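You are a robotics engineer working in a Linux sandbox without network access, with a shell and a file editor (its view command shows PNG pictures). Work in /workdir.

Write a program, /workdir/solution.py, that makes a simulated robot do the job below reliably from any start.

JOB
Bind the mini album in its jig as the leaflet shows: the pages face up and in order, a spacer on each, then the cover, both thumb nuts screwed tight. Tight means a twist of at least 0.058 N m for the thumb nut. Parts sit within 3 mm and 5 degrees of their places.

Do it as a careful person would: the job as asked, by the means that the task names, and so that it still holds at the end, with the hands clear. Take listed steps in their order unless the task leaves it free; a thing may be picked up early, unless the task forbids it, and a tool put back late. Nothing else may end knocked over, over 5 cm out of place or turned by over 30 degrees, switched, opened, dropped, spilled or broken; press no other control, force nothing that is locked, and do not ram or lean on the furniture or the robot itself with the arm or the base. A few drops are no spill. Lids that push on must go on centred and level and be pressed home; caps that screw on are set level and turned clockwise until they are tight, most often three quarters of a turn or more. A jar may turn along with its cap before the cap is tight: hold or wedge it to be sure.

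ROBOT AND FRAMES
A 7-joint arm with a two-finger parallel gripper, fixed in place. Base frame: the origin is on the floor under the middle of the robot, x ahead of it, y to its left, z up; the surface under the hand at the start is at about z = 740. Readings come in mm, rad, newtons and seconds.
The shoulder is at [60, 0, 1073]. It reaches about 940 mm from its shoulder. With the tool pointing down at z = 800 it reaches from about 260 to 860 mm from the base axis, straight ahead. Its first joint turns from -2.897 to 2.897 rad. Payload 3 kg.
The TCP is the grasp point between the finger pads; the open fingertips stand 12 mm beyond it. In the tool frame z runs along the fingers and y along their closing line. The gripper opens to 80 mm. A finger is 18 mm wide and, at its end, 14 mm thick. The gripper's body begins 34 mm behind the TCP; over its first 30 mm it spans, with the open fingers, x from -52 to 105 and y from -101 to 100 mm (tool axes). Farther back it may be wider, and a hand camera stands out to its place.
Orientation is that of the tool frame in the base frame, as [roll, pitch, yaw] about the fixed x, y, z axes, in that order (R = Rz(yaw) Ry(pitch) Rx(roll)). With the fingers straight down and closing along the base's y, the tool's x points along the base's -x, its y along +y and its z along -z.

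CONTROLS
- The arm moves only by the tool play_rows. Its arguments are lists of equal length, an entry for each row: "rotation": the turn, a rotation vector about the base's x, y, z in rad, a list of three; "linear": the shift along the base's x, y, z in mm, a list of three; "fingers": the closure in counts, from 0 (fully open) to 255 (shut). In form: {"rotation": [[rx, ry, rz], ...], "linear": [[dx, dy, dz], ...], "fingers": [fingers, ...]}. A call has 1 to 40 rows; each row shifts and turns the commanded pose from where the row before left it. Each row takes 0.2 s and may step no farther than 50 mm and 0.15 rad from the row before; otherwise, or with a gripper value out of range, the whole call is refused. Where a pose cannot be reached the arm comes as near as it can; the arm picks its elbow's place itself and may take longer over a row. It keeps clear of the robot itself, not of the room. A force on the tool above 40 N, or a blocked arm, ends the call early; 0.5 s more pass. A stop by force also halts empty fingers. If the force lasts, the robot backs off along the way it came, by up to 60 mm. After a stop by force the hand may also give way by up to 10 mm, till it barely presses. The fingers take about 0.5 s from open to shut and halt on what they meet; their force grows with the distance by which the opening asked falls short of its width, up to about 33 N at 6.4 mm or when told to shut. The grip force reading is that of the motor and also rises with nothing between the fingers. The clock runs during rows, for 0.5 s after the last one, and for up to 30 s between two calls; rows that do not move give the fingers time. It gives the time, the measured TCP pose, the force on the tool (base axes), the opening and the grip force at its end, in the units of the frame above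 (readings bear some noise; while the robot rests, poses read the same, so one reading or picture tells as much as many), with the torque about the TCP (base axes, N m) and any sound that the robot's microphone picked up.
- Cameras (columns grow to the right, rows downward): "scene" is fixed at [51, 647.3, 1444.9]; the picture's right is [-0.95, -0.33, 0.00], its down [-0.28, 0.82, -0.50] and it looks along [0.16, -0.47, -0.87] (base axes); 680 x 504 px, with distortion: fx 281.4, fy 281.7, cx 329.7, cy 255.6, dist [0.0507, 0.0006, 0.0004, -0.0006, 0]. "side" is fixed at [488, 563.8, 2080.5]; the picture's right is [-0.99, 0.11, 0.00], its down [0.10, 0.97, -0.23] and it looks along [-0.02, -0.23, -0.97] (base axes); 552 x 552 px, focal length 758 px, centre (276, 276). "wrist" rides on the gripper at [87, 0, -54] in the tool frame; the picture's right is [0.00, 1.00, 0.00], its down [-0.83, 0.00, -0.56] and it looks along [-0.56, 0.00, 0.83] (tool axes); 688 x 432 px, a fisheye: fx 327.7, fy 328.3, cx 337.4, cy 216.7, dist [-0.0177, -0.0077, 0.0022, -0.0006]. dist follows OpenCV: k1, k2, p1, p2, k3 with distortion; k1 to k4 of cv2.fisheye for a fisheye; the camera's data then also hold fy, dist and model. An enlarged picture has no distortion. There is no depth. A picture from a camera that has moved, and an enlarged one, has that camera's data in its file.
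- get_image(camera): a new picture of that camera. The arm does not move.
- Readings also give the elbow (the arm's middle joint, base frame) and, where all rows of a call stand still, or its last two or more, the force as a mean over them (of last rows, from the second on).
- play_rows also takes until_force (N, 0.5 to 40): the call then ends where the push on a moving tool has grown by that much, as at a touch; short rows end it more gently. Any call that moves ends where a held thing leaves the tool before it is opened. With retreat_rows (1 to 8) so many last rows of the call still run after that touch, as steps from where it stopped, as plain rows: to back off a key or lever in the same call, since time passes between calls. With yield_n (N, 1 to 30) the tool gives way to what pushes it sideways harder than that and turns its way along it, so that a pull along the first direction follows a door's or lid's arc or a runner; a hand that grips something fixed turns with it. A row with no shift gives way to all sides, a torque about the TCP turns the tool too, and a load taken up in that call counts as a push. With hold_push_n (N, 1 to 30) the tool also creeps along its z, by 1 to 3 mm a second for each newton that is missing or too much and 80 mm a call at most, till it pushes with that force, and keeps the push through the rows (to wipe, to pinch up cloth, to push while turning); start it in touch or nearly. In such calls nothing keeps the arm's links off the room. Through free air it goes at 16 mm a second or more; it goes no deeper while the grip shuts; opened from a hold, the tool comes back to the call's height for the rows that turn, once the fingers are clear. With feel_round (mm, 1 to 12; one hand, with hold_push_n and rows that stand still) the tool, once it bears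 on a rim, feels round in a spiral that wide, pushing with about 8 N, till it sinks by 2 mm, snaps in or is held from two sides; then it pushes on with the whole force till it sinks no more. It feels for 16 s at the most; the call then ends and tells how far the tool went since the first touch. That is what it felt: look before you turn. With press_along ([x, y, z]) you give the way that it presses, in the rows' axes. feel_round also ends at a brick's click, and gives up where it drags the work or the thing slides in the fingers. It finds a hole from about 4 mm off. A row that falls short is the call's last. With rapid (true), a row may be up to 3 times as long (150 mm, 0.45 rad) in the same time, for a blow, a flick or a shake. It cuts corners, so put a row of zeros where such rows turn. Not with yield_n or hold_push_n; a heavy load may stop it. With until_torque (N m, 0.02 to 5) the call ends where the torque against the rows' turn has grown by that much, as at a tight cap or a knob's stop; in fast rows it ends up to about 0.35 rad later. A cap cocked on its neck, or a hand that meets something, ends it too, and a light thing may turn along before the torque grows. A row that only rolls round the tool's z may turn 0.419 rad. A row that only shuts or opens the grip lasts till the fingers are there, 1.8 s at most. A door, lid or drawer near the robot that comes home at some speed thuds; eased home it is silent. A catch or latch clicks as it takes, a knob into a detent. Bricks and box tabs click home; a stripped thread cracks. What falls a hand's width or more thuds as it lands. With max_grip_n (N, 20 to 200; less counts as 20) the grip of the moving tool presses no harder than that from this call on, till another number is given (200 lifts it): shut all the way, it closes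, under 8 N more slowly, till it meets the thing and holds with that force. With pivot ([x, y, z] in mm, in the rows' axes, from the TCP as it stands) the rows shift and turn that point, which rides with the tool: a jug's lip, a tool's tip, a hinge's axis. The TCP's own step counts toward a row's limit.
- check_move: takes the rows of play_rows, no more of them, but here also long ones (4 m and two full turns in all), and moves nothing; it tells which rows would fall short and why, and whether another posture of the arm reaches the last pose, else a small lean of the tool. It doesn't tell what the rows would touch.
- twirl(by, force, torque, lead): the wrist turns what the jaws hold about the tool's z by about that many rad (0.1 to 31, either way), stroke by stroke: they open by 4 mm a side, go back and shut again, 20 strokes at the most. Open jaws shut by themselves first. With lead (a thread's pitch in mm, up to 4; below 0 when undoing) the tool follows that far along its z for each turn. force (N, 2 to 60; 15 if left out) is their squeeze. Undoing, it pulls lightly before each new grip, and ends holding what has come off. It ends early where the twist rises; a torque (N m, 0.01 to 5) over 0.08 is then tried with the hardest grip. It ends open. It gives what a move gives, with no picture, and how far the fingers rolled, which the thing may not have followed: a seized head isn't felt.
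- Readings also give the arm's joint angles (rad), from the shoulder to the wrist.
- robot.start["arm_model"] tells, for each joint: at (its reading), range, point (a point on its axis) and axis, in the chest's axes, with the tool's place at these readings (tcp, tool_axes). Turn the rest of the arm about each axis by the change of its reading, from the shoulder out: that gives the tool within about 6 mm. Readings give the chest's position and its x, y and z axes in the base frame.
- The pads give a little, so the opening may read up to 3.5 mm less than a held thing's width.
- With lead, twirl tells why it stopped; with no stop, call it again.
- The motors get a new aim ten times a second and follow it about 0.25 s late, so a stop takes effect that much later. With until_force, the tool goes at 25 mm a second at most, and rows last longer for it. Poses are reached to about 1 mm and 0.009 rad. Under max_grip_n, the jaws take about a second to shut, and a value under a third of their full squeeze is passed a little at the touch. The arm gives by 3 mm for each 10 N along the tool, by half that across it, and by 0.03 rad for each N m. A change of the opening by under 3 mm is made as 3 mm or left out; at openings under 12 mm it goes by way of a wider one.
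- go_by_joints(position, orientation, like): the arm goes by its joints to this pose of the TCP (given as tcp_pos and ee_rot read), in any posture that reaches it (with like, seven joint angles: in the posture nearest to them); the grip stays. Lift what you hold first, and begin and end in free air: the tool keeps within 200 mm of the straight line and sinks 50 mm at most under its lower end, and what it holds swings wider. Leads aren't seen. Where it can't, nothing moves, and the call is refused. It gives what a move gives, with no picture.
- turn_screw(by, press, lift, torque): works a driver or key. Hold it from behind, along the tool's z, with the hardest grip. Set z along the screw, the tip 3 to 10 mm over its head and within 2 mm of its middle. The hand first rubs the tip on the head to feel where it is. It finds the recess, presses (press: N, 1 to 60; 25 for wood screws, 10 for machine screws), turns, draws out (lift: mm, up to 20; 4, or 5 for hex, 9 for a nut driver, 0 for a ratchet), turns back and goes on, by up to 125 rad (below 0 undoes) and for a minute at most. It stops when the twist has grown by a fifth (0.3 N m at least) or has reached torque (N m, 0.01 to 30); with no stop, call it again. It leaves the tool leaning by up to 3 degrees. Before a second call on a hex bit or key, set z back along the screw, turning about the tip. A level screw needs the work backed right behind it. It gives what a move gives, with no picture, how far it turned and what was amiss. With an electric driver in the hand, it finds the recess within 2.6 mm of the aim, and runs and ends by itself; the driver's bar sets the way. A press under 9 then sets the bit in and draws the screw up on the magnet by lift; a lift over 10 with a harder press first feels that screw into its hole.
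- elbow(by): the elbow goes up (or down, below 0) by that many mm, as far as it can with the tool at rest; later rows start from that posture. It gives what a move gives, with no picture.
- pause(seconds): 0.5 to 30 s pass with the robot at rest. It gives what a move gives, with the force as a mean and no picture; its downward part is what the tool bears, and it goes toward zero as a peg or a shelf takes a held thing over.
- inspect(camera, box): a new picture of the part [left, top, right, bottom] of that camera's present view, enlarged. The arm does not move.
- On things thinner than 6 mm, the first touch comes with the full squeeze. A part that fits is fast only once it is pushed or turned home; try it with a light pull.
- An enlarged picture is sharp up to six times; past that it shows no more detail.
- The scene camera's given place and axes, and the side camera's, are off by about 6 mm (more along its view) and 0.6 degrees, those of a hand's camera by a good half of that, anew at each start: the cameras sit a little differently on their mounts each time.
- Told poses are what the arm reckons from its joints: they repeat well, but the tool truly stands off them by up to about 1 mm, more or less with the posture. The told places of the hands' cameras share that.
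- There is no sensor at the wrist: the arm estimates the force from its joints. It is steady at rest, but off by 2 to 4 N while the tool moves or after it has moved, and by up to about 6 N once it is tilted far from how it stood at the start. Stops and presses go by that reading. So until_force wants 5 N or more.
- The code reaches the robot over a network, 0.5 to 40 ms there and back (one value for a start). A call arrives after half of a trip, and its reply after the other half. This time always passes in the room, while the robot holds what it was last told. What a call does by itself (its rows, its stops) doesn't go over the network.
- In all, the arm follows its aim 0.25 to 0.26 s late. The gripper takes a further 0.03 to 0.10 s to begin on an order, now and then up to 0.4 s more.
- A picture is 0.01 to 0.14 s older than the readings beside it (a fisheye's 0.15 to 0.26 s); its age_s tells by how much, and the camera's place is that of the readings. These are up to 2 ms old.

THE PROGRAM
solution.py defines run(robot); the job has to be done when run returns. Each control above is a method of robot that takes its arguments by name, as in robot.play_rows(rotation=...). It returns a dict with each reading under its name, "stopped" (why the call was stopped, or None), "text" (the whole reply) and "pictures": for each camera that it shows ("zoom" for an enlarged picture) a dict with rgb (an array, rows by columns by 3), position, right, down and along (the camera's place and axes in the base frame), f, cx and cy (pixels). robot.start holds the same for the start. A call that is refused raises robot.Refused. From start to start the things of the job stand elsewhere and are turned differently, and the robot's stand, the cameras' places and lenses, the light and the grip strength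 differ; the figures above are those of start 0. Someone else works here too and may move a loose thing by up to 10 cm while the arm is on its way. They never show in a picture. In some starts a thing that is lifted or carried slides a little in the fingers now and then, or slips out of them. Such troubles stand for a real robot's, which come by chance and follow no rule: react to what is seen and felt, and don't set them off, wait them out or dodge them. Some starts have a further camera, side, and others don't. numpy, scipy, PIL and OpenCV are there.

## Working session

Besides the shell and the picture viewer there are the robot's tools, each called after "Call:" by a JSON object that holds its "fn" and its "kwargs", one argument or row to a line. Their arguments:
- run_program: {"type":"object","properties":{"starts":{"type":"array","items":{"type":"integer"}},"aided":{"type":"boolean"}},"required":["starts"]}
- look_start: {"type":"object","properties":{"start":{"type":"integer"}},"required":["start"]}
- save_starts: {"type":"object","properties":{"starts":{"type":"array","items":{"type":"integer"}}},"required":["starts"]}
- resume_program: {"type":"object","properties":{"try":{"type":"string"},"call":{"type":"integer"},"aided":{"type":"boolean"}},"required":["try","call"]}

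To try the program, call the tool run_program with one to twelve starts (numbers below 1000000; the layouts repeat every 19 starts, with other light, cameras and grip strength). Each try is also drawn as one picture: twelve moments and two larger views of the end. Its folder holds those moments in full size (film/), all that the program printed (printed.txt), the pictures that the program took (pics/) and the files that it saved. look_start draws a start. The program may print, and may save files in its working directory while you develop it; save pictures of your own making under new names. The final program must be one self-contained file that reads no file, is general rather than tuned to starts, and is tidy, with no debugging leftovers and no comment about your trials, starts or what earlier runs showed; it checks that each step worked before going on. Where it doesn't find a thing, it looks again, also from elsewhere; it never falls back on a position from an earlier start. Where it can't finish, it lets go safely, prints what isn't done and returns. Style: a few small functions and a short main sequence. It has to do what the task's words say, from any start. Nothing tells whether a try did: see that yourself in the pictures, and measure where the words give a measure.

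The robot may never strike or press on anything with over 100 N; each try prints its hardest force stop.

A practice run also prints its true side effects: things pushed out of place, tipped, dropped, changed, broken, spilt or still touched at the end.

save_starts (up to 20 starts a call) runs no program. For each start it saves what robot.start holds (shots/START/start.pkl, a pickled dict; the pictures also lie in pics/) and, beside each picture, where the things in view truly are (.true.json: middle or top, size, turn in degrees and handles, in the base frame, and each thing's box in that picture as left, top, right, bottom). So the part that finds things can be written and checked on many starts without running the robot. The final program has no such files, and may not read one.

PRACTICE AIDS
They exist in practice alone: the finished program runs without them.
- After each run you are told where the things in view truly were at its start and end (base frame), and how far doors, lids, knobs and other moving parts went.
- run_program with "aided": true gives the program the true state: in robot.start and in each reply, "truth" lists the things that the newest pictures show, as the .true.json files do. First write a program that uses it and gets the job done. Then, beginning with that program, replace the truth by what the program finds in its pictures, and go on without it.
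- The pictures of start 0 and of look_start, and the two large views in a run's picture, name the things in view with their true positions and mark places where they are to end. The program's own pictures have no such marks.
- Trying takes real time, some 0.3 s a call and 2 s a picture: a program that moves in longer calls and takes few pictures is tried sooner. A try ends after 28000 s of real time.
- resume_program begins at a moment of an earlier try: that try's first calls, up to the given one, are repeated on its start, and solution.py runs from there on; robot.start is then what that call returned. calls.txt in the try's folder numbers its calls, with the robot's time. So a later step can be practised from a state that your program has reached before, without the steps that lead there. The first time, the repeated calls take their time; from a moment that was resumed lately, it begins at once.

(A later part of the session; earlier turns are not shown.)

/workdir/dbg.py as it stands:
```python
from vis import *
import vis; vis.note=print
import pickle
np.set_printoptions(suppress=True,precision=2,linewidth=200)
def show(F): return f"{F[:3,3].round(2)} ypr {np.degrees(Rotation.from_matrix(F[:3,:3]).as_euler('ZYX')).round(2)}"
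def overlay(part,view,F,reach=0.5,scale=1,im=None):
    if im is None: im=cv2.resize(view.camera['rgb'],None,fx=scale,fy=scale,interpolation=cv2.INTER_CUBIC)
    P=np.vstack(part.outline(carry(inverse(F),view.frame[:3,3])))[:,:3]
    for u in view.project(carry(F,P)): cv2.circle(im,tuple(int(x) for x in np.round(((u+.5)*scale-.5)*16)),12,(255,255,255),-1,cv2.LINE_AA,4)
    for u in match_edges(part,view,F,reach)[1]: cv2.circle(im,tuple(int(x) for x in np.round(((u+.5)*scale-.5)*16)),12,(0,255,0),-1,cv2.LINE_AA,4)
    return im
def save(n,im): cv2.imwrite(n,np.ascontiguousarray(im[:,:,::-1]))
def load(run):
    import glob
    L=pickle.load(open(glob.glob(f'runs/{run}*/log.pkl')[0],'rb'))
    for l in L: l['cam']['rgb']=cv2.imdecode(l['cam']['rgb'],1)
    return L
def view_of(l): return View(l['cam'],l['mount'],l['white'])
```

Call:
{"fn": "run_program", "kwargs": {
  "starts": [52,53,54,55,56,60,69,57,58,59,62,65]
}}

```text
start 52: the program ran to its end; ended at 265 s after 155 calls; force stops 0; side effects: none; picture: runs/021_start52/film.png
truly, at the start (base frame, mm): heart page middle [387.0, 378.0, 755.0], turned -44.0 degrees; spacer strip middle [368.0, 148.0, 754.0], turned -56.0 degrees; star page middle [639.0, 22.0, 755.0], turned -47.0 degrees; spacer strip middle [396.0, 167.0, 754.0], turned -56.0 degrees; leaf page middle [322.0, 315.0, 755.0], turned -47.0 degrees; spacer strip middle [424.0, 186.0, 754.0], turned -56.0 degrees; butterfly page middle [764.0, 151.0, 755.0], turned -41.0 degrees; spacer strip middle [452.0, 205.0, 754.0], turned -56.0 degrees; flower page middle [451.0, 440.0, 755.0], turned -48.0 degrees; spacer strip middle [480.0, 225.0, 754.0], turned -56.0 degrees; album cover middle [702.0, 86.0, 753.0],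 turned -43.0 degrees; thumb nut middle [245.0, 379.0, 746.0], turned -103.0 degrees; thumb nut middle [540.0, 110.0, 746.0], turned 158.0 degrees; spacer rest middle [424.0, 186.0, 746.0], turned -56.0 degrees; album back middle [559.0, 258.0, 778.0], turned -45.0 degrees; page rest middle [387.0, 378.0, 746.0], turned -46.0 degrees
truly, at the end (base frame, mm): heart page middle [559.0, 259.0, 762.0], turned -45.0 degrees; spacer strip middle [574.0, 273.0, 769.0], turned -45.0 degrees; star page middle [560.0, 258.0, 768.0], turned -45.0 degrees; spacer strip middle [396.0, 167.0, 754.0], turned -56.0 degrees; leaf page middle [555.0, 248.0, 774.0], turned -45.0 degrees; spacer strip middle [574.0, 274.0, 763.0], turned -45.0 degrees; butterfly page middle [764.0, 151.0, 755.0], turned -41.0 degrees; spacer strip middle [452.0, 205.0, 754.0], turned -56.0 degrees; flower page middle [451.0, 440.0, 755.0], turned -48.0 degrees; spacer strip middle [480.0, 225.0, 754.0], turned -56.0 degrees; album cover middle [702.0, 86.0, 753.0], turned -43.0 degrees; thumb nut middle [245.0, 379.0, 746.0], turned -103.0 degrees; thumb nut middle [540.0, 110.0, 746.0], turned 158.0 degrees; album back middle [560.0, 258.0, 778.0], turned -45.0 degrees; page rest middle [702.0, 86.0, 746.0], turned -44.0 degrees; spacer rest middle [424.0, 186.0, 746.0], turned -56.0 degrees
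Not done: no leaf page could be found and taken

start 53: the program ran to its end; ended at 906 s after 385 calls; force stops 0; side effects: none; picture: runs/021_start53/film.png
truly, at the start (base frame, mm): heart page middle [383.0, -210.0, 755.0], turned -139.0 degrees; spacer strip middle [174.0, -274.0, 754.0], turned -127.0 degrees; star page middle [10.0, -488.0, 755.0], turned -141.0 degrees; spacer strip middle [201.0, -295.0, 754.0], turned -127.0 degrees; leaf page middle [326.0, -140.0, 755.0], turned -142.0 degrees; spacer strip middle [228.0, -315.0, 754.0], turned -127.0 degrees; butterfly page middle [131.0, -621.0, 755.0], turned -135.0 degrees; spacer strip middle [256.0, -336.0, 754.0], turned -127.0 degrees; flower page middle [440.0, -279.0, 755.0], turned -143.0 degrees; spacer strip middle [283.0, -357.0, 754.0], turned -127.0 degrees; album cover middle [71.0, -554.0, 753.0], turned -137.0 degrees; thumb nut middle [307.0, -540.0, 746.0], turned -48.0 degrees; thumb nut middle [106.0, -351.0, 746.0], turned 149.0 degrees; album back middle [293.0, -453.0, 778.0], turned -135.0 degrees; spacer rest middle [228.0, -315.0, 746.0], turned -127.0 degrees; leaflet middle [479.0, -628.0, 873.0], turned -127.0 degrees
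truly, at the end (base frame, mm): heart page middle [293.0, -454.0, 762.0], turned -135.0 degrees; spacer strip middle [308.0, -468.0, 763.0], turned -135.0 degrees; star page middle [293.0, -453.0, 768.0], turned -135.0 degrees; spacer strip middle [308.0, -468.0, 775.0], turned -135.0 degrees; leaf page middle [293.0, -453.0, 774.0], turned -135.0 degrees; spacer strip middle [308.0, -468.0, 781.0], turned -135.0 degrees; butterfly page middle [293.0, -453.0, 780.0], turned -135.0 degrees; spacer strip middle [308.0, -468.0, 769.0], turned -135.0 degrees; flower page middle [293.0, -453.0, 785.0], turned -135.0 degrees; spacer strip middle [308.0, -468.0, 786.0], turned -135.0 degrees; album cover middle [293.0, -453.0, 790.0], turned -135.0 degrees; thumb nut middle [340.0, -436.0, 797.0], turned -172.0 degrees; thumb nut middle [276.0, -500.0, 797.0], turned 38.0 degrees; album back middle [293.0, -453.0, 778.0], turned -135.0 degrees; spacer rest middle [228.0, -315.0, 746.0], turned -127.0 degrees; page rest middle [71.0, -554.0, 746.0], turned -138.0 degrees

start 54: the program ran to its end; ended at 867 s after 335 calls; force stops 0; side effects: none; picture: runs/021_start54/film.png
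truly, at the start (base frame, mm): heart page middle [445.0, 432.0, 755.0], turned -27.0 degrees; spacer strip middle [471.0, 156.0, 754.0], turned -34.0 degrees; star page middle [620.0, 52.0, 755.0], turned -53.0 degrees; spacer strip middle [490.0, 185.0, 754.0], turned -34.0 degrees; leaf page middle [401.0, 354.0, 755.0], turned -30.0 degrees; spacer strip middle [509.0, 213.0, 754.0], turned -34.0 degrees; butterfly page middle [758.0, 167.0, 755.0], turned -47.0 degrees; spacer strip middle [528.0, 241.0, 754.0], turned -34.0 degrees; flower page middle [489.0, 511.0, 755.0], turned -31.0 degrees; spacer strip middle [546.0, 270.0, 754.0], turned -34.0 degrees; album cover middle [689.0, 110.0, 753.0], turned -49.0 degrees; thumb nut middle [636.0, 457.0, 746.0], turned 44.0 degrees; thumb nut middle [734.0, 384.0, 746.0], turned 55.0 degrees; page rest middle [689.0, 110.0, 746.0], turned -50.0 degrees; spacer rest middle [509.0, 213.0, 746.0], turned -34.0 degrees
truly, at the end (base frame, mm): heart page middle [630.0, 328.0, 762.0], turned -45.0 degrees; spacer strip middle [645.0, 343.0, 763.0], turned -45.0 degrees; star page middle [630.0, 328.0, 768.0], turned -45.0 degrees; spacer strip middle [645.0, 343.0, 775.0], turned -45.0 degrees; leaf page middle [630.0, 329.0, 774.0], turned -45.0 degrees; spacer strip middle [645.0, 343.0, 781.0], turned -45.0 degrees; butterfly page middle [630.0, 328.0, 780.0], turned -45.0 degrees; spacer strip middle [645.0, 343.0, 787.0], turned -45.0 degrees; flower page middle [630.0, 328.0, 786.0], turned -45.0 degrees; spacer strip middle [645.0, 343.0, 769.0], turned -45.0 degrees; album cover middle [630.0, 328.0, 790.0], turned -45.0 degrees; thumb nut middle [613.0, 375.0, 798.0], turned -45.0 degrees; thumb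 nut middle [677.0, 312.0, 797.0], turned 125.0 degrees; album back middle [630.0, 328.0, 778.0], turned -45.0 degrees; spacer rest middle [509.0, 213.0, 746.0], turned -34.0 degrees; page rest middle [689.0, 110.0, 746.0], turned -50.0 degrees

start 55: the program ran to its end; ended at 486 s after 312 calls; force stops 0; side effects: album back tipped; album back was pushed out of place; picture: runs/021_start55/film.png
truly, at the start (base frame, mm): heart page middle [378.0, 542.0, 755.0], turned -52.0 degrees; spacer strip middle [408.0, 242.0, 754.0], turned -42.0 degrees; star page middle [595.0, 122.0, 755.0], turned -47.0 degrees; spacer strip middle [431.0, 267.0, 754.0], turned -42.0 degrees; leaf page middle [305.0, 489.0, 755.0], turned -55.0 degrees; spacer strip middle [454.0, 293.0, 754.0], turned -42.0 degrees; butterfly page middle [720.0, 252.0, 755.0], turned -41.0 degrees; spacer strip middle [476.0, 318.0, 754.0], turned -42.0 degrees; flower page middle [451.0, 595.0, 755.0], turned -56.0 degrees; spacer strip middle [499.0, 343.0, 754.0], turned -42.0 degrees; album cover middle [658.0, 187.0, 753.0], turned -43.0 degrees; thumb nut middle [528.0, 519.0, 746.0], turned -30.0 degrees; thumb nut middle [458.0, 446.0, 746.0], turned -109.0 degrees; page rest middle [378.0, 542.0, 746.0], turned -54.0 degrees
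truly, at the end (base frame, mm): heart page middle [470.0, 305.0, 779.0], turned -48.0 degrees; spacer strip middle [453.0, 288.0, 777.0], turned -48.0 degrees; star page middle [469.0, 303.0, 773.0], turned -48.0 degrees; spacer strip middle [450.0, 284.0, 766.0], turned -48.0 degrees; leaf page middle [467.0, 301.0, 768.0], turned -48.0 degrees; spacer strip middle [450.0, 286.0, 754.0], turned -37.0 degrees; butterfly page middle [466.0, 299.0, 762.0], turned -48.0 degrees; spacer strip middle [455.0, 290.0, 783.0], turned -48.0 degrees; flower page middle [462.0, 295.0, 757.0], turned -51.0 degrees; spacer strip middle [452.0, 286.0, 772.0], turned -48.0 degrees; album cover middle [658.0, 187.0, 753.0], turned -43.0 degrees; thumb nut middle [528.0, 519.0, 746.0], turned -30.0 degrees; thumb nut middle [458.0, 446.0, 746.0], turned -109.0 degrees; album back middle [469.0, 303.0, 773.0], turned -46.0 degrees; page rest middle [658.0, 187.0, 746.0], turned -44.0 degrees; spacer rest middle [454.0, 293.0, 746.0], turned -42.0 degrees
Not done: no spacer strip could be found and taken

start 56: the program ran to its end; ended at 839 s after 328 calls; force stops 0; side effects: none; picture: runs/021_start56/film.png
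truly, at the start (base frame, mm): heart page middle [382.0, 455.0, 755.0], turned -56.0 degrees; spacer strip middle [421.0, 144.0, 754.0], turned -41.0 degrees; star page middle [590.0, 36.0, 755.0], turned -53.0 degrees; spacer strip middle [444.0, 170.0, 754.0], turned -41.0 degrees; leaf page middle [306.0, 407.0, 755.0], turned -59.0 degrees; spacer strip middle [466.0, 195.0, 754.0], turned -41.0 degrees; butterfly page middle [729.0, 151.0, 755.0], turned -47.0 degrees; spacer strip middle [489.0, 221.0, 754.0], turned -41.0 degrees; flower page middle [458.0, 502.0, 755.0], turned -60.0 degrees; spacer strip middle [511.0, 246.0, 754.0], turned -41.0 degrees; album cover middle [660.0, 93.0, 753.0], turned -49.0 degrees; thumb nut middle [619.0, 402.0, 746.0], turned 36.0 degrees; thumb nut middle [782.0, 210.0, 746.0], turned -19.0 degrees; page rest middle [382.0, 455.0, 746.0], turned -58.0 degrees; album back middle [559.0, 329.0, 778.0], turned -45.0 degrees; spacer rest middle [466.0, 195.0, 746.0], turned -41.0 degrees
truly, at the end (base frame, mm): heart page middle [559.0, 328.0, 762.0], turned -45.0 degrees; spacer strip middle [574.0, 343.0, 769.0], turned -45.0 degrees; star page middle [559.0, 328.0, 768.0], turned -45.0 degrees; spacer strip middle [574.0, 343.0, 775.0], turned -45.0 degrees; leaf page middle [559.0, 328.0, 774.0], turned -45.0 degrees; spacer strip middle [574.0, 343.0, 781.0], turned -45.0 degrees; butterfly page middle [559.0, 328.0, 780.0], turned -45.0 degrees; spacer strip middle [574.0, 343.0, 786.0], turned -45.0 degrees; flower page middle [559.0, 328.0, 785.0], turned -45.0 degrees; spacer strip middle [574.0, 343.0, 763.0], turned -45.0 degrees; album cover middle [559.0, 328.0, 790.0], turned -45.0 degrees; thumb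 nut middle [542.0, 375.0, 797.0], turned -88.0 degrees; thumb nut middle [606.0, 311.0, 797.0], turned -50.0 degrees; album back middle [559.0, 328.0, 778.0], turned -45.0 degrees; spacer rest middle [466.0, 195.0, 746.0], turned -41.0 degrees; leaflet middle [735.0, 491.0, 873.0], turned -41.0 degrees

start 60: the program ran to its end; ended at 861 s after 340 calls; force stops 0; side effects: none; picture: runs/021_start60/film.png
truly, at the start (base frame, mm): heart page middle [-13.0, 483.0, 755.0], turned 13.0 degrees; spacer strip middle [180.0, 317.0, 754.0], turned -17.0 degrees; star page middle [410.0, 399.0, 755.0], turned -12.0 degrees; spacer strip middle [190.0, 350.0, 754.0], turned -17.0 degrees; leaf page middle [3.0, 395.0, 755.0], turned 10.0 degrees; spacer strip middle [200.0, 382.0, 754.0], turned -17.0 degrees; butterfly page middle [439.0, 577.0, 755.0], turned -6.0 degrees; spacer strip middle [209.0, 415.0, 754.0], turned -17.0 degrees; flower page middle [-30.0, 572.0, 755.0], turned 9.0 degrees; spacer strip middle [219.0, 448.0, 754.0], turned -17.0 degrees; album cover middle [425.0, 488.0, 753.0], turned -8.0 degrees; thumb nut middle [105.0, 447.0, 746.0], turned 7.0 degrees; thumb nut middle [230.0, 587.0, 746.0], turned -69.0 degrees; page rest middle [425.0, 488.0, 746.0], turned -9.0 degrees; spacer rest middle [200.0, 382.0, 746.0], turned -17.0 degrees
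truly, at the end (base frame, mm): heart page middle [213.0, 528.0, 762.0], turned 0.0 degrees; spacer strip middle [213.0, 549.0, 763.0], turned 0.0 degrees; star page middle [213.0, 528.0, 768.0], turned 0.0 degrees; spacer strip middle [213.0, 549.0, 769.0], turned 0.0 degrees; leaf page middle [213.0, 528.0, 774.0], turned 0.0 degrees; spacer strip middle [213.0, 549.0, 775.0], turned 0.0 degrees; butterfly page middle [213.0, 528.0, 780.0], turned 0.0 degrees; spacer strip middle [213.0, 549.0, 781.0], turned 0.0 degrees; flower page middle [213.0, 528.0, 786.0], turned 0.0 degrees; spacer strip middle [213.0, 548.0, 786.0], turned 0.0 degrees; album cover middle [213.0, 528.0, 790.0], turned 0.0 degrees; thumb nut middle [258.0, 549.0, 797.0], turned -143.0 degrees; thumb nut middle [168.0, 549.0, 797.0], turned 170.0 degrees; album back middle [213.0, 528.0, 778.0], turned 0.0 degrees; spacer rest middle [200.0, 382.0, 746.0], turned -17.0 degrees; page rest middle [425.0, 488.0, 746.0], turned -9.0 degrees

start 69: the program ran to its end; ended at 890 s after 354 calls; force stops 0; side effects: none; picture: runs/021_start69/film.png
truly, at the start (base frame, mm): heart page middle [244.0, 491.0, 755.0], turned -43.0 degrees; spacer strip middle [359.0, 151.0, 754.0], turned -22.0 degrees; star page middle [495.0, 59.0, 755.0], turned -47.0 degrees; spacer strip middle [371.0, 183.0, 754.0], turned -22.0 degrees; leaf page middle [180.0, 427.0, 755.0], turned -46.0 degrees; spacer strip middle [384.0, 214.0, 754.0], turned -22.0 degrees; butterfly page middle [620.0, 188.0, 755.0], turned -41.0 degrees; spacer strip middle [396.0, 246.0, 754.0], turned -22.0 degrees; flower page middle [307.0, 555.0, 755.0], turned -47.0 degrees; spacer strip middle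 [409.0, 278.0, 754.0], turned -22.0 degrees; album cover middle [558.0, 124.0, 753.0], turned -43.0 degrees; thumb nut middle [486.0, 470.0, 746.0], turned -115.0 degrees; thumb nut middle [711.0, 389.0, 746.0], turned -80.0 degrees; page rest middle [558.0, 124.0, 746.0], turned -44.0 degrees; spacer rest middle [384.0, 214.0, 746.0], turned -22.0 degrees; album back middle [453.0, 364.0, 778.0], turned -45.0 degrees
truly, at the end (base frame, mm): heart page middle [453.0, 364.0, 762.0], turned -45.0 degrees; spacer strip middle [468.0, 380.0, 763.0], turned -44.0 degrees; star page middle [453.0, 364.0, 768.0], turned -44.0 degrees; spacer strip middle [468.0, 379.0, 781.0], turned -45.0 degrees; leaf page middle [453.0, 364.0, 774.0], turned -44.0 degrees; spacer strip middle [468.0, 379.0, 786.0], turned -44.0 degrees; butterfly page middle [453.0, 364.0, 780.0], turned -44.0 degrees; spacer strip middle [468.0, 379.0, 769.0], turned -44.0 degrees; flower page middle [453.0, 364.0, 785.0], turned -44.0 degrees; spacer strip middle [468.0, 379.0, 775.0], turned -44.0 degrees; album cover middle [453.0, 364.0, 790.0], turned -44.0 degrees; thumb nut middle [436.0, 411.0, 797.0], turned 100.0 degrees; thumb nut middle [500.0, 348.0, 797.0], turned -66.0 degrees; album back middle [453.0, 364.0, 778.0], turned -45.0 degrees; spacer rest middle [384.0, 214.0, 746.0], turned -22.0 degrees; page rest middle [558.0, 124.0, 746.0], turned -44.0 degrees

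start 57: the program ran to its end; ended at 927 s after 373 calls; force stops 0; side effects: none; picture: runs/021_start57/film.png
truly, at the start (base frame, mm): heart page middle [331.0, 414.0, 755.0], turned -29.0 degrees; spacer strip middle [408.0, 176.0, 754.0], turned -37.0 degrees; star page middle [570.0, 105.0, 755.0], turned -64.0 degrees; spacer strip middle [428.0, 204.0, 754.0], turned -37.0 degrees; leaf page middle [285.0, 337.0, 755.0], turned -32.0 degrees; spacer strip middle [449.0, 231.0, 754.0], turned -37.0 degrees; butterfly page middle [726.0, 193.0, 755.0], turned -58.0 degrees; spacer strip middle [469.0, 258.0, 754.0], turned -37.0 degrees; flower page middle [377.0, 491.0, 755.0], turned -33.0 degrees; spacer strip middle [489.0, 285.0, 754.0], turned -37.0 degrees; album cover middle [648.0, 149.0, 753.0], turned -60.0 degrees; thumb nut middle [436.0, 554.0, 746.0], turned 18.0 degrees; thumb nut middle [597.0, 430.0, 746.0], turned 108.0 degrees; page rest middle [648.0, 149.0, 746.0], turned -61.0 degrees; spacer rest middle [449.0, 231.0, 746.0], turned -37.0 degrees
truly, at the end (base frame, mm): heart page middle [559.0, 329.0, 762.0], turned -45.0 degrees; spacer strip middle [574.0, 343.0, 769.0], turned -45.0 degrees; star page middle [559.0, 329.0, 768.0], turned -45.0 degrees; spacer strip middle [574.0, 343.0, 781.0], turned -46.0 degrees; leaf page middle [559.0, 329.0, 774.0], turned -45.0 degrees; spacer strip middle [574.0, 343.0, 775.0], turned -45.0 degrees; butterfly page middle [559.0, 329.0, 780.0], turned -45.0 degrees; spacer strip middle [574.0, 344.0, 763.0], turned -45.0 degrees; flower page middle [560.0, 329.0, 785.0], turned -45.0 degrees; spacer strip middle [574.0, 344.0, 786.0], turned -45.0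 degrees; album cover middle [559.0, 329.0, 790.0], turned -45.0 degrees; thumb nut middle [606.0, 311.0, 797.0], turned -134.0 degrees; thumb nut middle [543.0, 375.0, 797.0], turned -19.0 degrees; album back middle [560.0, 329.0, 778.0], turned -45.0 degrees; spacer rest middle [448.0, 231.0, 746.0], turned -37.0 degrees; page rest middle [648.0, 149.0, 746.0], turned -61.0 degrees

start 58: the program ran to its end; ended at 867 s after 349 calls; force stops 0; side effects: none; picture: runs/021_start58/film.png
truly, at the start (base frame, mm): heart page middle [358.0, 368.0, 755.0], turned -47.0 degrees; spacer strip middle [434.0, 168.0, 754.0], turned -43.0 degrees; star page middle [607.0, 46.0, 755.0], turned -50.0 degrees; spacer strip middle [457.0, 193.0, 754.0], turned -43.0 degrees; leaf page middle [290.0, 309.0, 755.0], turned -50.0 degrees; spacer strip middle [480.0, 218.0, 754.0], turned -43.0 degrees; butterfly page middle [739.0, 168.0, 755.0], turned -44.0 degrees; spacer strip middle [504.0, 243.0, 754.0], turned -43.0 degrees; flower page middle [425.0, 428.0, 755.0], turned -51.0 degrees; spacer strip middle [527.0, 268.0, 754.0], turned -43.0 degrees; album cover middle [673.0, 107.0, 753.0], turned -46.0 degrees; thumb nut middle [482.0, 518.0, 746.0], turned -86.0 degrees; thumb nut middle [589.0, 406.0, 746.0], turned -87.0 degrees; page rest middle [358.0, 368.0, 746.0], turned -49.0 degrees; pine tree card middle [216.0, 821.0, 791.0], turned -45.0 degrees; fence card middle [128.0, 807.0, 763.0], turned -45.0 degrees
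truly, at the end (base frame, mm): heart page middle [594.0, 293.0, 762.0], turned -45.0 degrees; spacer strip middle [609.0, 308.0, 763.0], turned -45.0 degrees; star page middle [595.0, 293.0, 768.0], turned -45.0 degrees; spacer strip middle [609.0, 308.0, 775.0], turned -45.0 degrees; leaf page middle [595.0, 293.0, 774.0], turned -45.0 degrees; spacer strip middle [609.0, 308.0, 769.0], turned -45.0 degrees; butterfly page middle [595.0, 293.0, 780.0], turned -45.0 degrees; spacer strip middle [609.0, 308.0, 781.0], turned -45.0 degrees; flower page middle [595.0, 293.0, 786.0], turned -45.0 degrees; spacer strip middle [609.0, 308.0, 787.0], turned -45.0 degrees; album cover middle [595.0, 293.0, 790.0], turned -45.0 degrees; thumb nut middle [641.0, 276.0, 797.0], turned 132.0 degrees; thumb nut middle [577.0, 340.0, 797.0], turned -17.0 degrees; album back middle [595.0, 293.0, 778.0], turned -45.0 degrees; spacer rest middle [480.0, 218.0, 746.0], turned -43.0 degrees; page rest middle [673.0, 107.0, 746.0], turned -47.0 degrees

start 59: the program ran to its end; ended at 846 s after 330 calls; force stops 0; side effects: none; picture: runs/021_start59/film.png
truly, at the start (base frame, mm): heart page middle [262.0, 381.0, 755.0], turned -42.0 degrees; spacer strip middle [362.0, 169.0, 754.0], turned -41.0 degrees; star page middle [532.0, 13.0, 755.0], turned -54.0 degrees; spacer strip middle [384.0, 194.0, 754.0], turned -41.0 degrees; leaf page middle [199.0, 316.0, 755.0], turned -45.0 degrees; spacer strip middle [407.0, 220.0, 754.0], turned -41.0 degrees; butterfly page middle [672.0, 125.0, 755.0], turned -48.0 degrees; spacer strip middle [429.0, 245.0, 754.0], turned -41.0 degrees; flower page middle [324.0, 445.0, 755.0], turned -46.0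 degrees; spacer strip middle [451.0, 271.0, 754.0], turned -41.0 degrees; album cover middle [602.0, 69.0, 753.0], turned -50.0 degrees; thumb nut middle [648.0, 286.0, 746.0], turned 63.0 degrees; thumb nut middle [497.0, 160.0, 746.0], turned 32.0 degrees; page rest middle [602.0, 69.0, 746.0], turned -51.0 degrees
truly, at the end (base frame, mm): heart page middle [524.0, 293.0, 762.0], turned -45.0 degrees; spacer strip middle [539.0, 308.0, 763.0], turned -45.0 degrees; star page middle [524.0, 293.0, 768.0], turned -45.0 degrees; spacer strip middle [539.0, 308.0, 769.0], turned -45.0 degrees; leaf page middle [524.0, 293.0, 774.0], turned -45.0 degrees; spacer strip middle [539.0, 308.0, 775.0], turned -45.0 degrees; butterfly page middle [524.0, 293.0, 780.0], turned -45.0 degrees; spacer strip middle [539.0, 307.0, 781.0], turned -45.0 degrees; flower page middle [524.0, 293.0, 786.0], turned -45.0 degrees; spacer strip middle [539.0, 307.0, 787.0], turned -45.0 degrees; album cover middle [524.0, 293.0, 790.0], turned -45.0 degrees; thumb nut middle [507.0, 340.0, 798.0], turned -41.0 degrees; thumb nut middle [571.0, 276.0, 797.0], turned -108.0 degrees; album back middle [524.0, 293.0, 778.0], turned -45.0 degrees; spacer rest middle [407.0, 220.0, 746.0], turned -41.0 degrees; page rest middle [602.0, 69.0, 746.0], turned -51.0 degrees

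start 62: the program ran to its end; ended at 838 s after 328 calls; force stops 0; side effects: none; picture: runs/021_start62/film.png
truly, at the start (base frame, mm): heart page middle [218.0, 456.0, 755.0], turned -44.0 degrees; spacer strip middle [319.0, 201.0, 754.0], turned -32.0 degrees; star page middle [496.0, 78.0, 755.0], turned -43.0 degrees; spacer strip middle [337.0, 230.0, 754.0], turned -32.0 degrees; leaf page middle [154.0, 393.0, 755.0], turned -47.0 degrees; spacer strip middle [355.0, 259.0, 754.0], turned -32.0 degrees; butterfly page middle [612.0, 216.0, 755.0], turned -37.0 degrees; spacer strip middle [373.0, 287.0, 754.0], turned -32.0 degrees; flower page middle [283.0, 519.0, 755.0], turned -48.0 degrees; spacer strip middle [392.0, 316.0, 754.0], turned -32.0 degrees; album cover middle [554.0, 147.0, 753.0], turned -39.0 degrees; thumb nut middle [455.0, 451.0, 746.0], turned -90.0 degrees; thumb nut middle [540.0, 373.0, 746.0], turned -166.0 degrees; album back middle [453.0, 364.0, 778.0], turned -45.0 degrees; spacer rest middle [355.0, 259.0, 746.0], turned -32.0 degrees; leaflet middle [585.0, 586.0, 873.0], turned -34.0 degrees
truly, at the end (base frame, mm): heart page middle [454.0, 363.0, 762.0], turned -45.0 degrees; spacer strip middle [468.0, 379.0, 763.0], turned -44.0 degrees; star page middle [453.0, 364.0, 768.0], turned -45.0 degrees; spacer strip middle [468.0, 379.0, 781.0], turned -45.0 degrees; leaf page middle [453.0, 364.0, 774.0], turned -45.0 degrees; spacer strip middle [468.0, 379.0, 775.0], turned -45.0 degrees; butterfly page middle [453.0, 364.0, 780.0], turned -45.0 degrees; spacer strip middle [468.0, 379.0, 769.0], turned -45.0 degrees; flower page middle [453.0, 364.0, 785.0], turned -45.0 degrees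; spacer strip middle [468.0, 379.0, 786.0], turned -45.0 degrees; album cover middle [453.0, 364.0, 790.0], turned -45.0 degrees; thumb nut middle [500.0, 347.0, 797.0], turned 122.0 degrees; thumb nut middle [436.0, 410.0, 797.0], turned 78.0 degrees; album back middle [453.0, 364.0, 778.0], turned -45.0 degrees; spacer rest middle [355.0, 258.0, 746.0], turned -32.0 degrees; page rest middle [554.0, 147.0, 746.0], turned -40.0 degrees

start 65: the program ran to its end; ended at 852 s after 353 calls; force stops 0; side effects: none; picture: runs/021_start65/film.png
truly, at the start (base frame, mm): heart page middle [441.0, 444.0, 755.0], turned -35.0 degrees; spacer strip middle [502.0, 153.0, 754.0], turned -23.0 degrees; star page middle [636.0, 36.0, 755.0], turned -56.0 degrees; spacer strip middle [515.0, 185.0, 754.0], turned -23.0 degrees; leaf page middle [388.0, 372.0, 755.0], turned -38.0 degrees; spacer strip middle [528.0, 216.0, 754.0], turned -23.0 degrees; butterfly page middle [779.0, 146.0, 755.0], turned -50.0 degrees; spacer strip middle [542.0, 247.0, 754.0], turned -23.0 degrees; flower page middle [495.0, 516.0, 755.0], turned -39.0 degrees; spacer strip middle [555.0, 279.0, 754.0], turned -23.0 degrees; album cover middle [708.0, 91.0, 753.0], turned -52.0 degrees; thumb nut middle [739.0, 359.0, 746.0], turned -83.0 degrees; thumb nut middle [824.0, 221.0, 746.0], turned -60.0 degrees; page rest middle [441.0, 444.0, 746.0], turned -37.0 degrees; spacer rest middle [528.0, 216.0, 746.0], turned -23.0 degrees; album back middle [630.0, 329.0, 778.0], turned -45.0 degrees
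truly, at the end (base frame, mm): heart page middle [630.0, 329.0, 762.0], turned -45.0 degrees; spacer strip middle [645.0, 344.0, 781.0], turned -45.0 degrees; star page middle [630.0, 329.0, 768.0], turned -45.0 degrees; spacer strip middle [645.0, 344.0, 775.0], turned -45.0 degrees; leaf page middle [630.0, 329.0, 774.0], turned -45.0 degrees; spacer strip middle [645.0, 344.0, 763.0], turned -45.0 degrees; butterfly page middle [630.0, 329.0, 780.0], turned -45.0 degrees; spacer strip middle [645.0, 344.0, 769.0], turned -45.0 degrees; flower page middle [630.0, 329.0, 785.0], turned -45.0 degrees; spacer strip middle [645.0, 344.0, 786.0], turned -45.0 degrees; album cover middle [630.0, 329.0, 790.0], turned -45.0 degrees; thumb nut middle [613.0, 375.0, 797.0], turned 175.0 degrees; thumb nut middle [677.0, 312.0, 797.0], turned -172.0 degrees; album back middle [630.0, 329.0, 778.0], turned -45.0 degrees; spacer rest middle [528.0, 216.0, 746.0], turned -23.0 degrees; page rest middle [708.0, 91.0, 746.0], turned -53.0 degrees
```

```bash
cd /workdir && python summ.py 021 150 | cut -c1-170 | head -90
```

```text
== runs/021_start52 levels 19 | looks 54 |  [ 2. 31. -3.]
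   [41] STOP stopped in row 9: the held thing left the tool; the commanded pose is now the measured one [559.8, 257.9, 815.8] [-1.0, -0.4, 1.2] 33.3 211.
   [42] PLACED leaf page [ 3.83 -1.97  0.12] ypr [-0.03 -0.1   0.05] [0.36, 0.33, 0.32, 0.25, 0.04, 0.02] 218.4
== runs/021_start53 levels 79 | looks 128 | 28] DONE 906.4
   [83] FAR 0.63 0.8 [0.04 0.17 1.54] ypr [ 0.23 -1.83  1.22]
   [85] FAR 0.62 0.81 [0.05 0.12 1.21] ypr [ 0.17 -1.48  1.11]
   [122] close thumb nut 0.71 [ 306.19 -539.71  750.32] ypr [-45.  -0.  -0.] twist -0.42 -1.112
== runs/021_start54 levels 48 | looks 99 | 99] DONE 867.3
   [19] STOP stopped in row 5: the held thing left the tool; the commanded pose is now the measured one [642.7, 344.4, 805.6] [-0.2, -0.5, 0.7] 0.0 96.4
   [20] PLACED spacer strip [ 1.11  0.39 24.47] ypr [ 1.18 -4.37 -0.05] [0.0, 0.01, 0.04, 0.37, 0.98, 0.98, 0.66, 0.36] 103.5
   [24]   posts [-0.2   0.05  1.93] 0.89
   [26]   posts [ 0.48  0.05 -2.  ] 1.0
== runs/021_start55 levels 59 | looks 109 | 64.  12.  -4.]
   [17] close spacer strip 0.68 [475.53 318.41 757.12] ypr [-41.7   -0.36   0.35] twist -2.18 0.997
   [68] FAR 0.66 0.9 [0.04 0.   0.35] ypr [-0.01 -0.49 -0.35]
   [70] hold 1.48 [-213.11   60.37   -1.56] ypr [-11.03  -0.01   0.07] lean 0.0 14.0 -1.0 [18.9  1.8 58.4 33.9 66.4]
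   [83] FAR 0.66 0.79 [-6.28 -0.06  1.13] ypr [-0.11 -1.88 -0.34]
   [84]   posts [ 3.87  0.65 -0.5 ] 0.64
   [86]   posts [ 1.75  0.75 -0.39] 0.64
   [87]   level 37.5 err [[-9.3, 0.46, 5.37], [-9.57, 1.01, -1.62]] q 0.59 off [[-9.3, 0.46], [-9.57, 1.01]] F 0.1 held [9.  0.  8.6] 15.0
   [88]   level 44 err [[-9.29, 0.89, 8.66], [-10.39, 0.67, -5.41]] q 0.59 off [[-9.62, 1.2], [-10.73, 0.97]] F -1.3 held [13.2 -0.   6.8] 15.0
   [89] FAR 0.28 0.48 [-5.4   0.69  2.53] ypr [-2.31  9.33  0.35]
   [89]   level 44 err [[-13.65, 2.25, 15.87], [-15.69, 1.76, -3.18]] q 0.48 off [[-13.99, 2.56], [-16.03, 2.06]] F 1.4 held [19.9  0.   2.3] 15.0
   [90] FAR 0.3 0.41 [ 1.64 -0.08 -0.45] ypr [-0.17 -1.96  0.58]
   [90]   level 44 err [[-7.38, 2.14, 4.52], [-7.38, 2.2, 4.61]] q 0.41 off [[-7.71, 2.44], [-7.71, 2.51]] F 8.2 held [17.7 -0.2  5.7] 15.0
   [91]   level 44 err [[-7.07, 1.47, 4.07], [-7.07, 2.01, 3.28]] q 0.34 off [[-7.4, 1.77], [-7.41, 2.32]] F 4.7 held [18.1 -0.1  6.9] 15.0
   [92]   level 44 err [[-6.58, 1.28, 3.89], [-6.58, 1.6, 3.83]] q 0.46 off [[-6.91, 1.58], [-6.91, 1.91]] F 3.8 held [17.5 -0.2  7.1] 15.0
   [93]   level 44 err [[-6.92, 1.07, 4.63], [-6.93, 1.42, 3.68]] q 0.39 off [[-7.25, 1.37], [-7.26, 1.72]] F 4.8 held [17.7 -0.2  6.8] 15.0
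   [94]   level 44 err [[-8.06, 0.93, 7.01], [-8.11, 1.44, 4.31]] q 0.42 off [[-8.4, 1.24], [-8.44, 1.75]] F 5.1 held [18.6 -0.4  5. ] 15.0
   [95]   level 44 err [[-7.73, 2.2, 5.08], [-7.73, 2.73, 5.4]] q 0.4 off [[-8.06, 2.51], [-8.07, 3.04]] F 6.0 held [17.9  0.1  5. ] 15.0
   [96]   level 44 err [[-8.43, 1.54, 6.04], [-8.44, 2.14, 4.52]] q 0.34 off [[-8.76, 1.84], [-8.77, 2.45]] F 7.3 held [18.6 -0.1  4.9] 15.0
   [96] STOP stopped in row 5: the held thing left the tool; the commanded pose is now the measured one [471.3, 290.2, 834.8] [2.5, -0.9, -3.2] 0.0 439.1
   [97] PLACED spacer strip [-0. -0.  0.] ypr [ 0.  0. -0.] [0.0, 0.0, 0.0] 446.2
== runs/021_start56 levels 51 | looks 100 | 00] DONE 839.2
   [23] FAR 0.69 0.86 [ 0.04 -0.01  0.46] ypr [-0.02 -0.64 -0.19]
   [39] FAR 0.66 0.84 [ 0.05 -0.02  0.24] ypr [-0.02 -0.41  0.52]
   [70] hold 0.77 [-192.89   51.56   -3.4 ] ypr [-15.22   0.05   0.02] lean 0.0 0.0 -1.0 [18.   1.1 57.6 32.  65.1]
== runs/021_start57 levels 68 | looks 118 | 18] DONE 927.0
   [79] FAR 0.62 0.85 [-0.02 -0.05  0.58] ypr [ 0.02 -0.59  3.58]
   [117] twirl 0.075 the twist at the wrist rose to the torque asked for 0.017 [605.7, 310.6, 809.8] [-2.5, -1.3, 1.6] 27.8 0.6 
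== runs/021_start58 levels 50 | looks 104 | 04] DONE 866.5
   [100] close thumb nut 0.04 [480.78 505.57 750.47] ypr [90.  0.  0.] twist -0.08 -0.504
== runs/021_start59 levels 48 | looks 98 | 98] DONE 845.5
== runs/021_start60 levels 51 | looks 103 | 03] DONE 861.2
   [94] hold 2.01 [18.2  57.64 -8.03] ypr [90.02 -0.04  0.06] lean 0.0 0.0 1.0 [ 2.6  7.6 28.6  4.4 63.7]
   [95] close thumb nut 0.31 [230.12 586.36 750.5 ] ypr [90. -0. -0.] twist -0.5 0.112
== runs/021_start62 levels 47 | looks 97 | 97] DONE 838.3
   [64] FAR 0.62 0.87 [0.02 0.03 0.14] ypr [ 0.01 -0.24 -0.93]
   [79] FAR 0.63 0.88 [0.06 0.04 0.44] ypr [ 0.04 -0.68 -0.61]
   [91] close thumb nut 0.56 [540.07 373.42 750.45] ypr [45. -0. -0.] twist -0.66 0.342
   [95] close thumb nut 0.52 [454.08 450.52 750.48] ypr [45. -0.  0.] twist -0.85 0.129
== runs/021_start65 levels 55 | looks 107 | 07] DONE 852.2
   [86] FAR 0.67 0.78 [ 0.08 -0.03  0.55] ypr [-0.01 -0.67  1.73]
== runs/021_start69 levels 56 | looks 109 | 09] DONE 890.0
   [103] hold 4.86 [164.23 199.41  -7.81] ypr [179.74   0.06  -0.02] lean 0.25 0.0 0.9999999999999999 [16.6 14.3 -5.3  3.6 14.2]
   [104] STOP stopped in row 16: the held thing left the tool; the commanded pose is now the measured on [548.1, 306.8, 835.7] [0.0, 0.1, 0.0] 0.0 686.6
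   [105] PLACED thumb nut [-0.01 -0.   -1.99] ypr [-0. -0.  0.] [0.08, 0.08] 690.6
```

```bash
cd /workdir && grep -v "  seen" runs/021_start52/notes.txt | tail -32 | cut -c1-210; echo; grep "seen" runs/021_start52/notes.txt | tail -6
```

```text
[21]   level 28.5 err [[-0.26, 0.67, 3.14], [-0.26, 0.72, 3.18]] q 0.87 off [[-0.26, 0.67], [-0.26, 0.72]] F 5.7 held [-0.4  0.   8.8] 15.0
[22]   posts [-0.48 -0.14 -0.17] 0.84
[22]   level 34 err [[-0.96, -0.17, -0.52], [-0.96, -0.1, -0.47]] q 0.86 off [[-0.48, -0.02], [-0.48, 0.04]] F 0.8 held [0.1 0.  9.1] 15.0
[23]   level 28.5 err [[0.66, -0.73, 0.41], [0.66, -0.63, 0.76]] q 0.87 off [[0.66, -0.73], [0.66, -0.63]] F 0.0 held [-0.4 -0.1  8.8] 15.0
[24]   posts [ 0.53 -0.2  -0.12] 1.0
[24] PLACED spacer strip [-0.28  0.08  0.23] ypr [ 0.02 -0.    0.  ] [0.96, 0.96, 0.33, 0.01, 0.01, 0.02, 0.02, 0.0] 111.0
[25] hold -2.75 [ 224.01 -111.48   -5.  ] ypr [-2.16  0.04  0.05] lean 0.0 14.0 1.0 [95.8 82.3 55.4 54.6 61.1]
[26] close star page 0.89 [638.62  21.45 753.52] ypr [-47.26  -0.17  -0.2 ] twist -1.64 0.735
[26] at grip [-0.5 -0.1 -0.5] [-0.9, 0.3, 0.5]
[27]   level 44 err [[-0.1, 0.5, -0.08], [-0.1, 0.48, -0.06]] q 0.83 off [[-0.1, 0.5], [-0.1, 0.48]] F -0.2 held [14.2  0.4  7.7] 57.1
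[28]   level 37.5 err [[0.17, -0.23, 0.0], [0.17, -0.24, 0.02]] q 0.78 off [[0.17, -0.23], [0.17, -0.24]] F 0.6 held [14.1  0.1  7.8] 57.1
[29]   level 34 err [[0.15, 0.09, -0.31], [0.15, 0.09, -0.35]] q 0.76 off [[0.15, 0.09], [0.15, 0.09]] F 0.3 held [14.1  0.1  7.7] 57.1
[30]   level 28.5 err [[0.17, 0.05, 0.29], [0.17, 0.07, 0.38]] q 0.74 off [[0.17, 0.05], [0.17, 0.07]] F 0.3 held [14.3  0.   7.6] 57.1
[31]   posts [-0.01 -0.18 -0.12] 1.0
[31] PLACED star page [0.39 0.07 0.32] ypr [0.03 0.02 0.05] [0.88, 0.89, 0.87, 0.36, 0.26, 0.07, 0.03] 149.5
[32] hold -3.02 [ -56.61 -213.92   -3.43] ypr [-10.35   0.02   0.05] lean 0.0 0.0 1.0 [134.3  56.3 142.3 133.3 125.2]
[33] close spacer strip 0.86 [368.15 147.6  755.92] ypr [-55.56   0.24   0.21] twist -2.22 1.447
[33] at grip [ 0.3 -0.5  0.4] [-0.1, -0.4, 1.1]
[34]   level 44 err [[-0.17, 0.02, -1.45], [-0.17, 0.26, -1.12]] q 0.88 off [[-0.17, 0.02], [-0.17, 0.26]] F 0.2 held [ 0.3 -0.1 10.5] 15.0
[35]   level 44 err [[-0.28, 0.23, 0.16], [-0.28, 0.45, 0.45]] q 0.89 off [[-0.28, 0.23], [-0.28, 0.45]] F -0.7 held [ 0.5  0.1 10.1] 15.0
[36]   level 37.5 err [[0.17, 0.16, -0.13], [0.17, 0.37, -0.36]] q 0.85 off [[0.17, 0.16], [0.17, 0.37]] F 1.8 held [ 0.3  0.1 10.1] 15.0
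[37]   posts [-0.06  0.39  0.29] 0.56
[37]   level 34 err [[0.05, 0.61, -0.03], [0.05, 0.0, 0.23]] q 0.87 off [[0.12, 0.16], [0.11, -0.33]] F 1.0 held [ 0.3  0.2 10.1] 15.0
[38]   level 28.5 err [[0.04, -0.53, -0.29], [0.04, -0.21, -0.61]] q 0.62 off [[0.04, -0.53], [0.04, -0.21]] F 0.8 held [ 0.3 -0.  10. ] 15.0
[39]   posts [ 0.45 -0.26 -0.1 ] 1.0
[39] PLACED spacer strip [0.15 0.02 0.23] ypr [-0.07  0.19 -0.  ] [0.97, 0.97, 0.01, 0.01, 0.02, 0.02, 0.0] 190.6
[40] hold -3.61 [-206.94 -127.28   -3.61] ypr [-1.71 -0.    0.04] lean 0.0 0.0 1.0 [ 98.7  85.7  68.6 108.  105.7]
[41] close leaf page 0.87 [322.64 314.6  753.34] ypr [-46.82  -0.01  -0.3 ] twist -2.49 1.897
[41] at grip [ 0.2 -0.4 -0.4] [-0.5, -0.2, 0.3]
[41] STOP stopped in row 9: the held thing left the tool; the commanded pose is now the measured one [559.8, 257.9, 815.8] [-1.0, -0.4, 1.2] 33.3 211.7
[42]   posts [-0.16  0.05 -0.05] 1.0
[42] PLACED leaf page [ 3.83 -1.97  0.12] ypr [-0.03 -0.1   0.05] [0.36, 0.33, 0.32, 0.25, 0.04, 0.02] 218.4

[52]   seen 0.61 0.98 False [  4. -11.  14.]
[52]   seen 0.3 0.19 False [ 8. 35. -3.]
[53]   seen 0.66 0.98 False [  5. -11.  13.]
[53]   seen 0.32 0.19 False [13. 31. -2.]
[54]   seen 0.64 0.99 False [  4. -11.  15.]
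[54]   seen 0.33 0.18 False [ 2. 31. -3.]
```

```bash
cd /workdir && grep -v "  seen" runs/021_start55/notes.txt | sed -n '/^\[7[7-9]\]\|^\[8[0-9]\]/p' | cut -c1-200; python - <<'E'
from dbg import *
L=load('021_start55'); M=load('021_start52')
ims=[L[k]['cam']['rgb'] for k in (82,83,84,85,86,87,90)]+[M[42]['cam']['rgb']]
ims=[cv2.resize(i,(480,480)) for i in ims]
save('v/a.png',np.vstack([np.hstack(ims[:4]),np.hstack(ims[4:])]))
E
```

```text
[77] hold -3.4 [   1.4  -150.42   -1.67] ypr [ 3.14 -0.03  0.07] lean 0.0 0.0 1.0 [ 76.   18.   83.1  75.5 100.9]
[78] close spacer strip 0.78 [452.74 293.23 757.22] ypr [-41.68   0.46  -2.74] twist -2.17 1.253
[78] at grip [ 0.4 -0.2 -0.1] [0.7, -0.6, -1.2]
[79]   level 44 err [[0.45, 0.48, -1.87], [0.44, 0.61, -0.65]] q 0.85 off [[0.45, 0.48], [0.44, 0.61]] F -1.4 held [0.1 0.1 9.9] 15.0
[80]   level 44 err [[0.03, -0.23, 0.38], [0.03, -0.6, 0.57]] q 0.88 off [[0.03, -0.23], [0.03, -0.6]] F -3.1 held [-0.1  0.   9.6] 15.0
[81]   level 37.5 err [[0.26, -0.28, 0.42], [0.26, -0.6, -0.07]] q 0.86 off [[0.26, -0.28], [0.26, -0.6]] F -1.6 held [-0.4  0.1  9.3] 15.0
[82]   posts [-0.15  0.05  0.65] 0.72
[82]   level 34 err [[0.17, -0.38, 0.2], [0.16, -0.65, -0.06]] q 0.9 off [[0.32, -0.54], [0.32, -0.6]] F -1.3 held [-0.1 -0.1  9.5] 15.0
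[83] FAR 0.66 0.79 [-6.28 -0.06  1.13] ypr [-0.11 -1.88 -0.34]
[83]   level 28.5 err [[-6.08, 1.08, 2.77], [-6.13, 0.86, 5.91]] q 0.79 off [[-6.08, 1.08], [-6.13, 0.86]] F 3.3 held [ 6.4 -0.2  8. ] 15.0
[84]   posts [ 3.87  0.65 -0.5 ] 0.64
[84]   level 34 err [[-4.4, 0.66, 1.25], [-4.43, 0.95, -0.98]] q 0.64 off [[-8.27, -0.26], [-8.3, 0.53]] F 0.4 held [6.8 0.1 9.4] 15.0
[85]   level 28.5 err [[-8.58, 0.43, 3.85], [-8.58, 0.93, 4.08]] q 0.61 off [[-8.58, 0.43], [-8.58, 0.93]] F 5.6 held [ 6.3 -0.1  9.4] 15.0
[86]   posts [ 1.75  0.75 -0.39] 0.64
[86]   level 34 err [[-7.86, 0.75, 3.02], [-7.92, 1.24, -0.23]] q 0.64 off [[-9.61, -0.05], [-9.67, 0.55]] F 1.5 held [ 7.  -0.1  9. ] 15.0
[87]   level 37.5 err [[-9.3, 0.46, 5.37], [-9.57, 1.01, -1.62]] q 0.59 off [[-9.3, 0.46], [-9.57, 1.01]] F 0.1 held [9.  0.  8.6] 15.0
[88]   level 44 err [[-9.29, 0.89, 8.66], [-10.39, 0.67, -5.41]] q 0.59 off [[-9.62, 1.2], [-10.73, 0.97]] F -1.3 held [13.2 -0.   6.8] 15.0
[89] FAR 0.28 0.48 [-5.4   0.69  2.53] ypr [-2.31  9.33  0.35]
[89]   level 44 err [[-13.65, 2.25, 15.87], [-15.69, 1.76, -3.18]] q 0.48 off [[-13.99, 2.56], [-16.03, 2.06]] F 1.4 held [19.9  0.   2.3] 15.0
```

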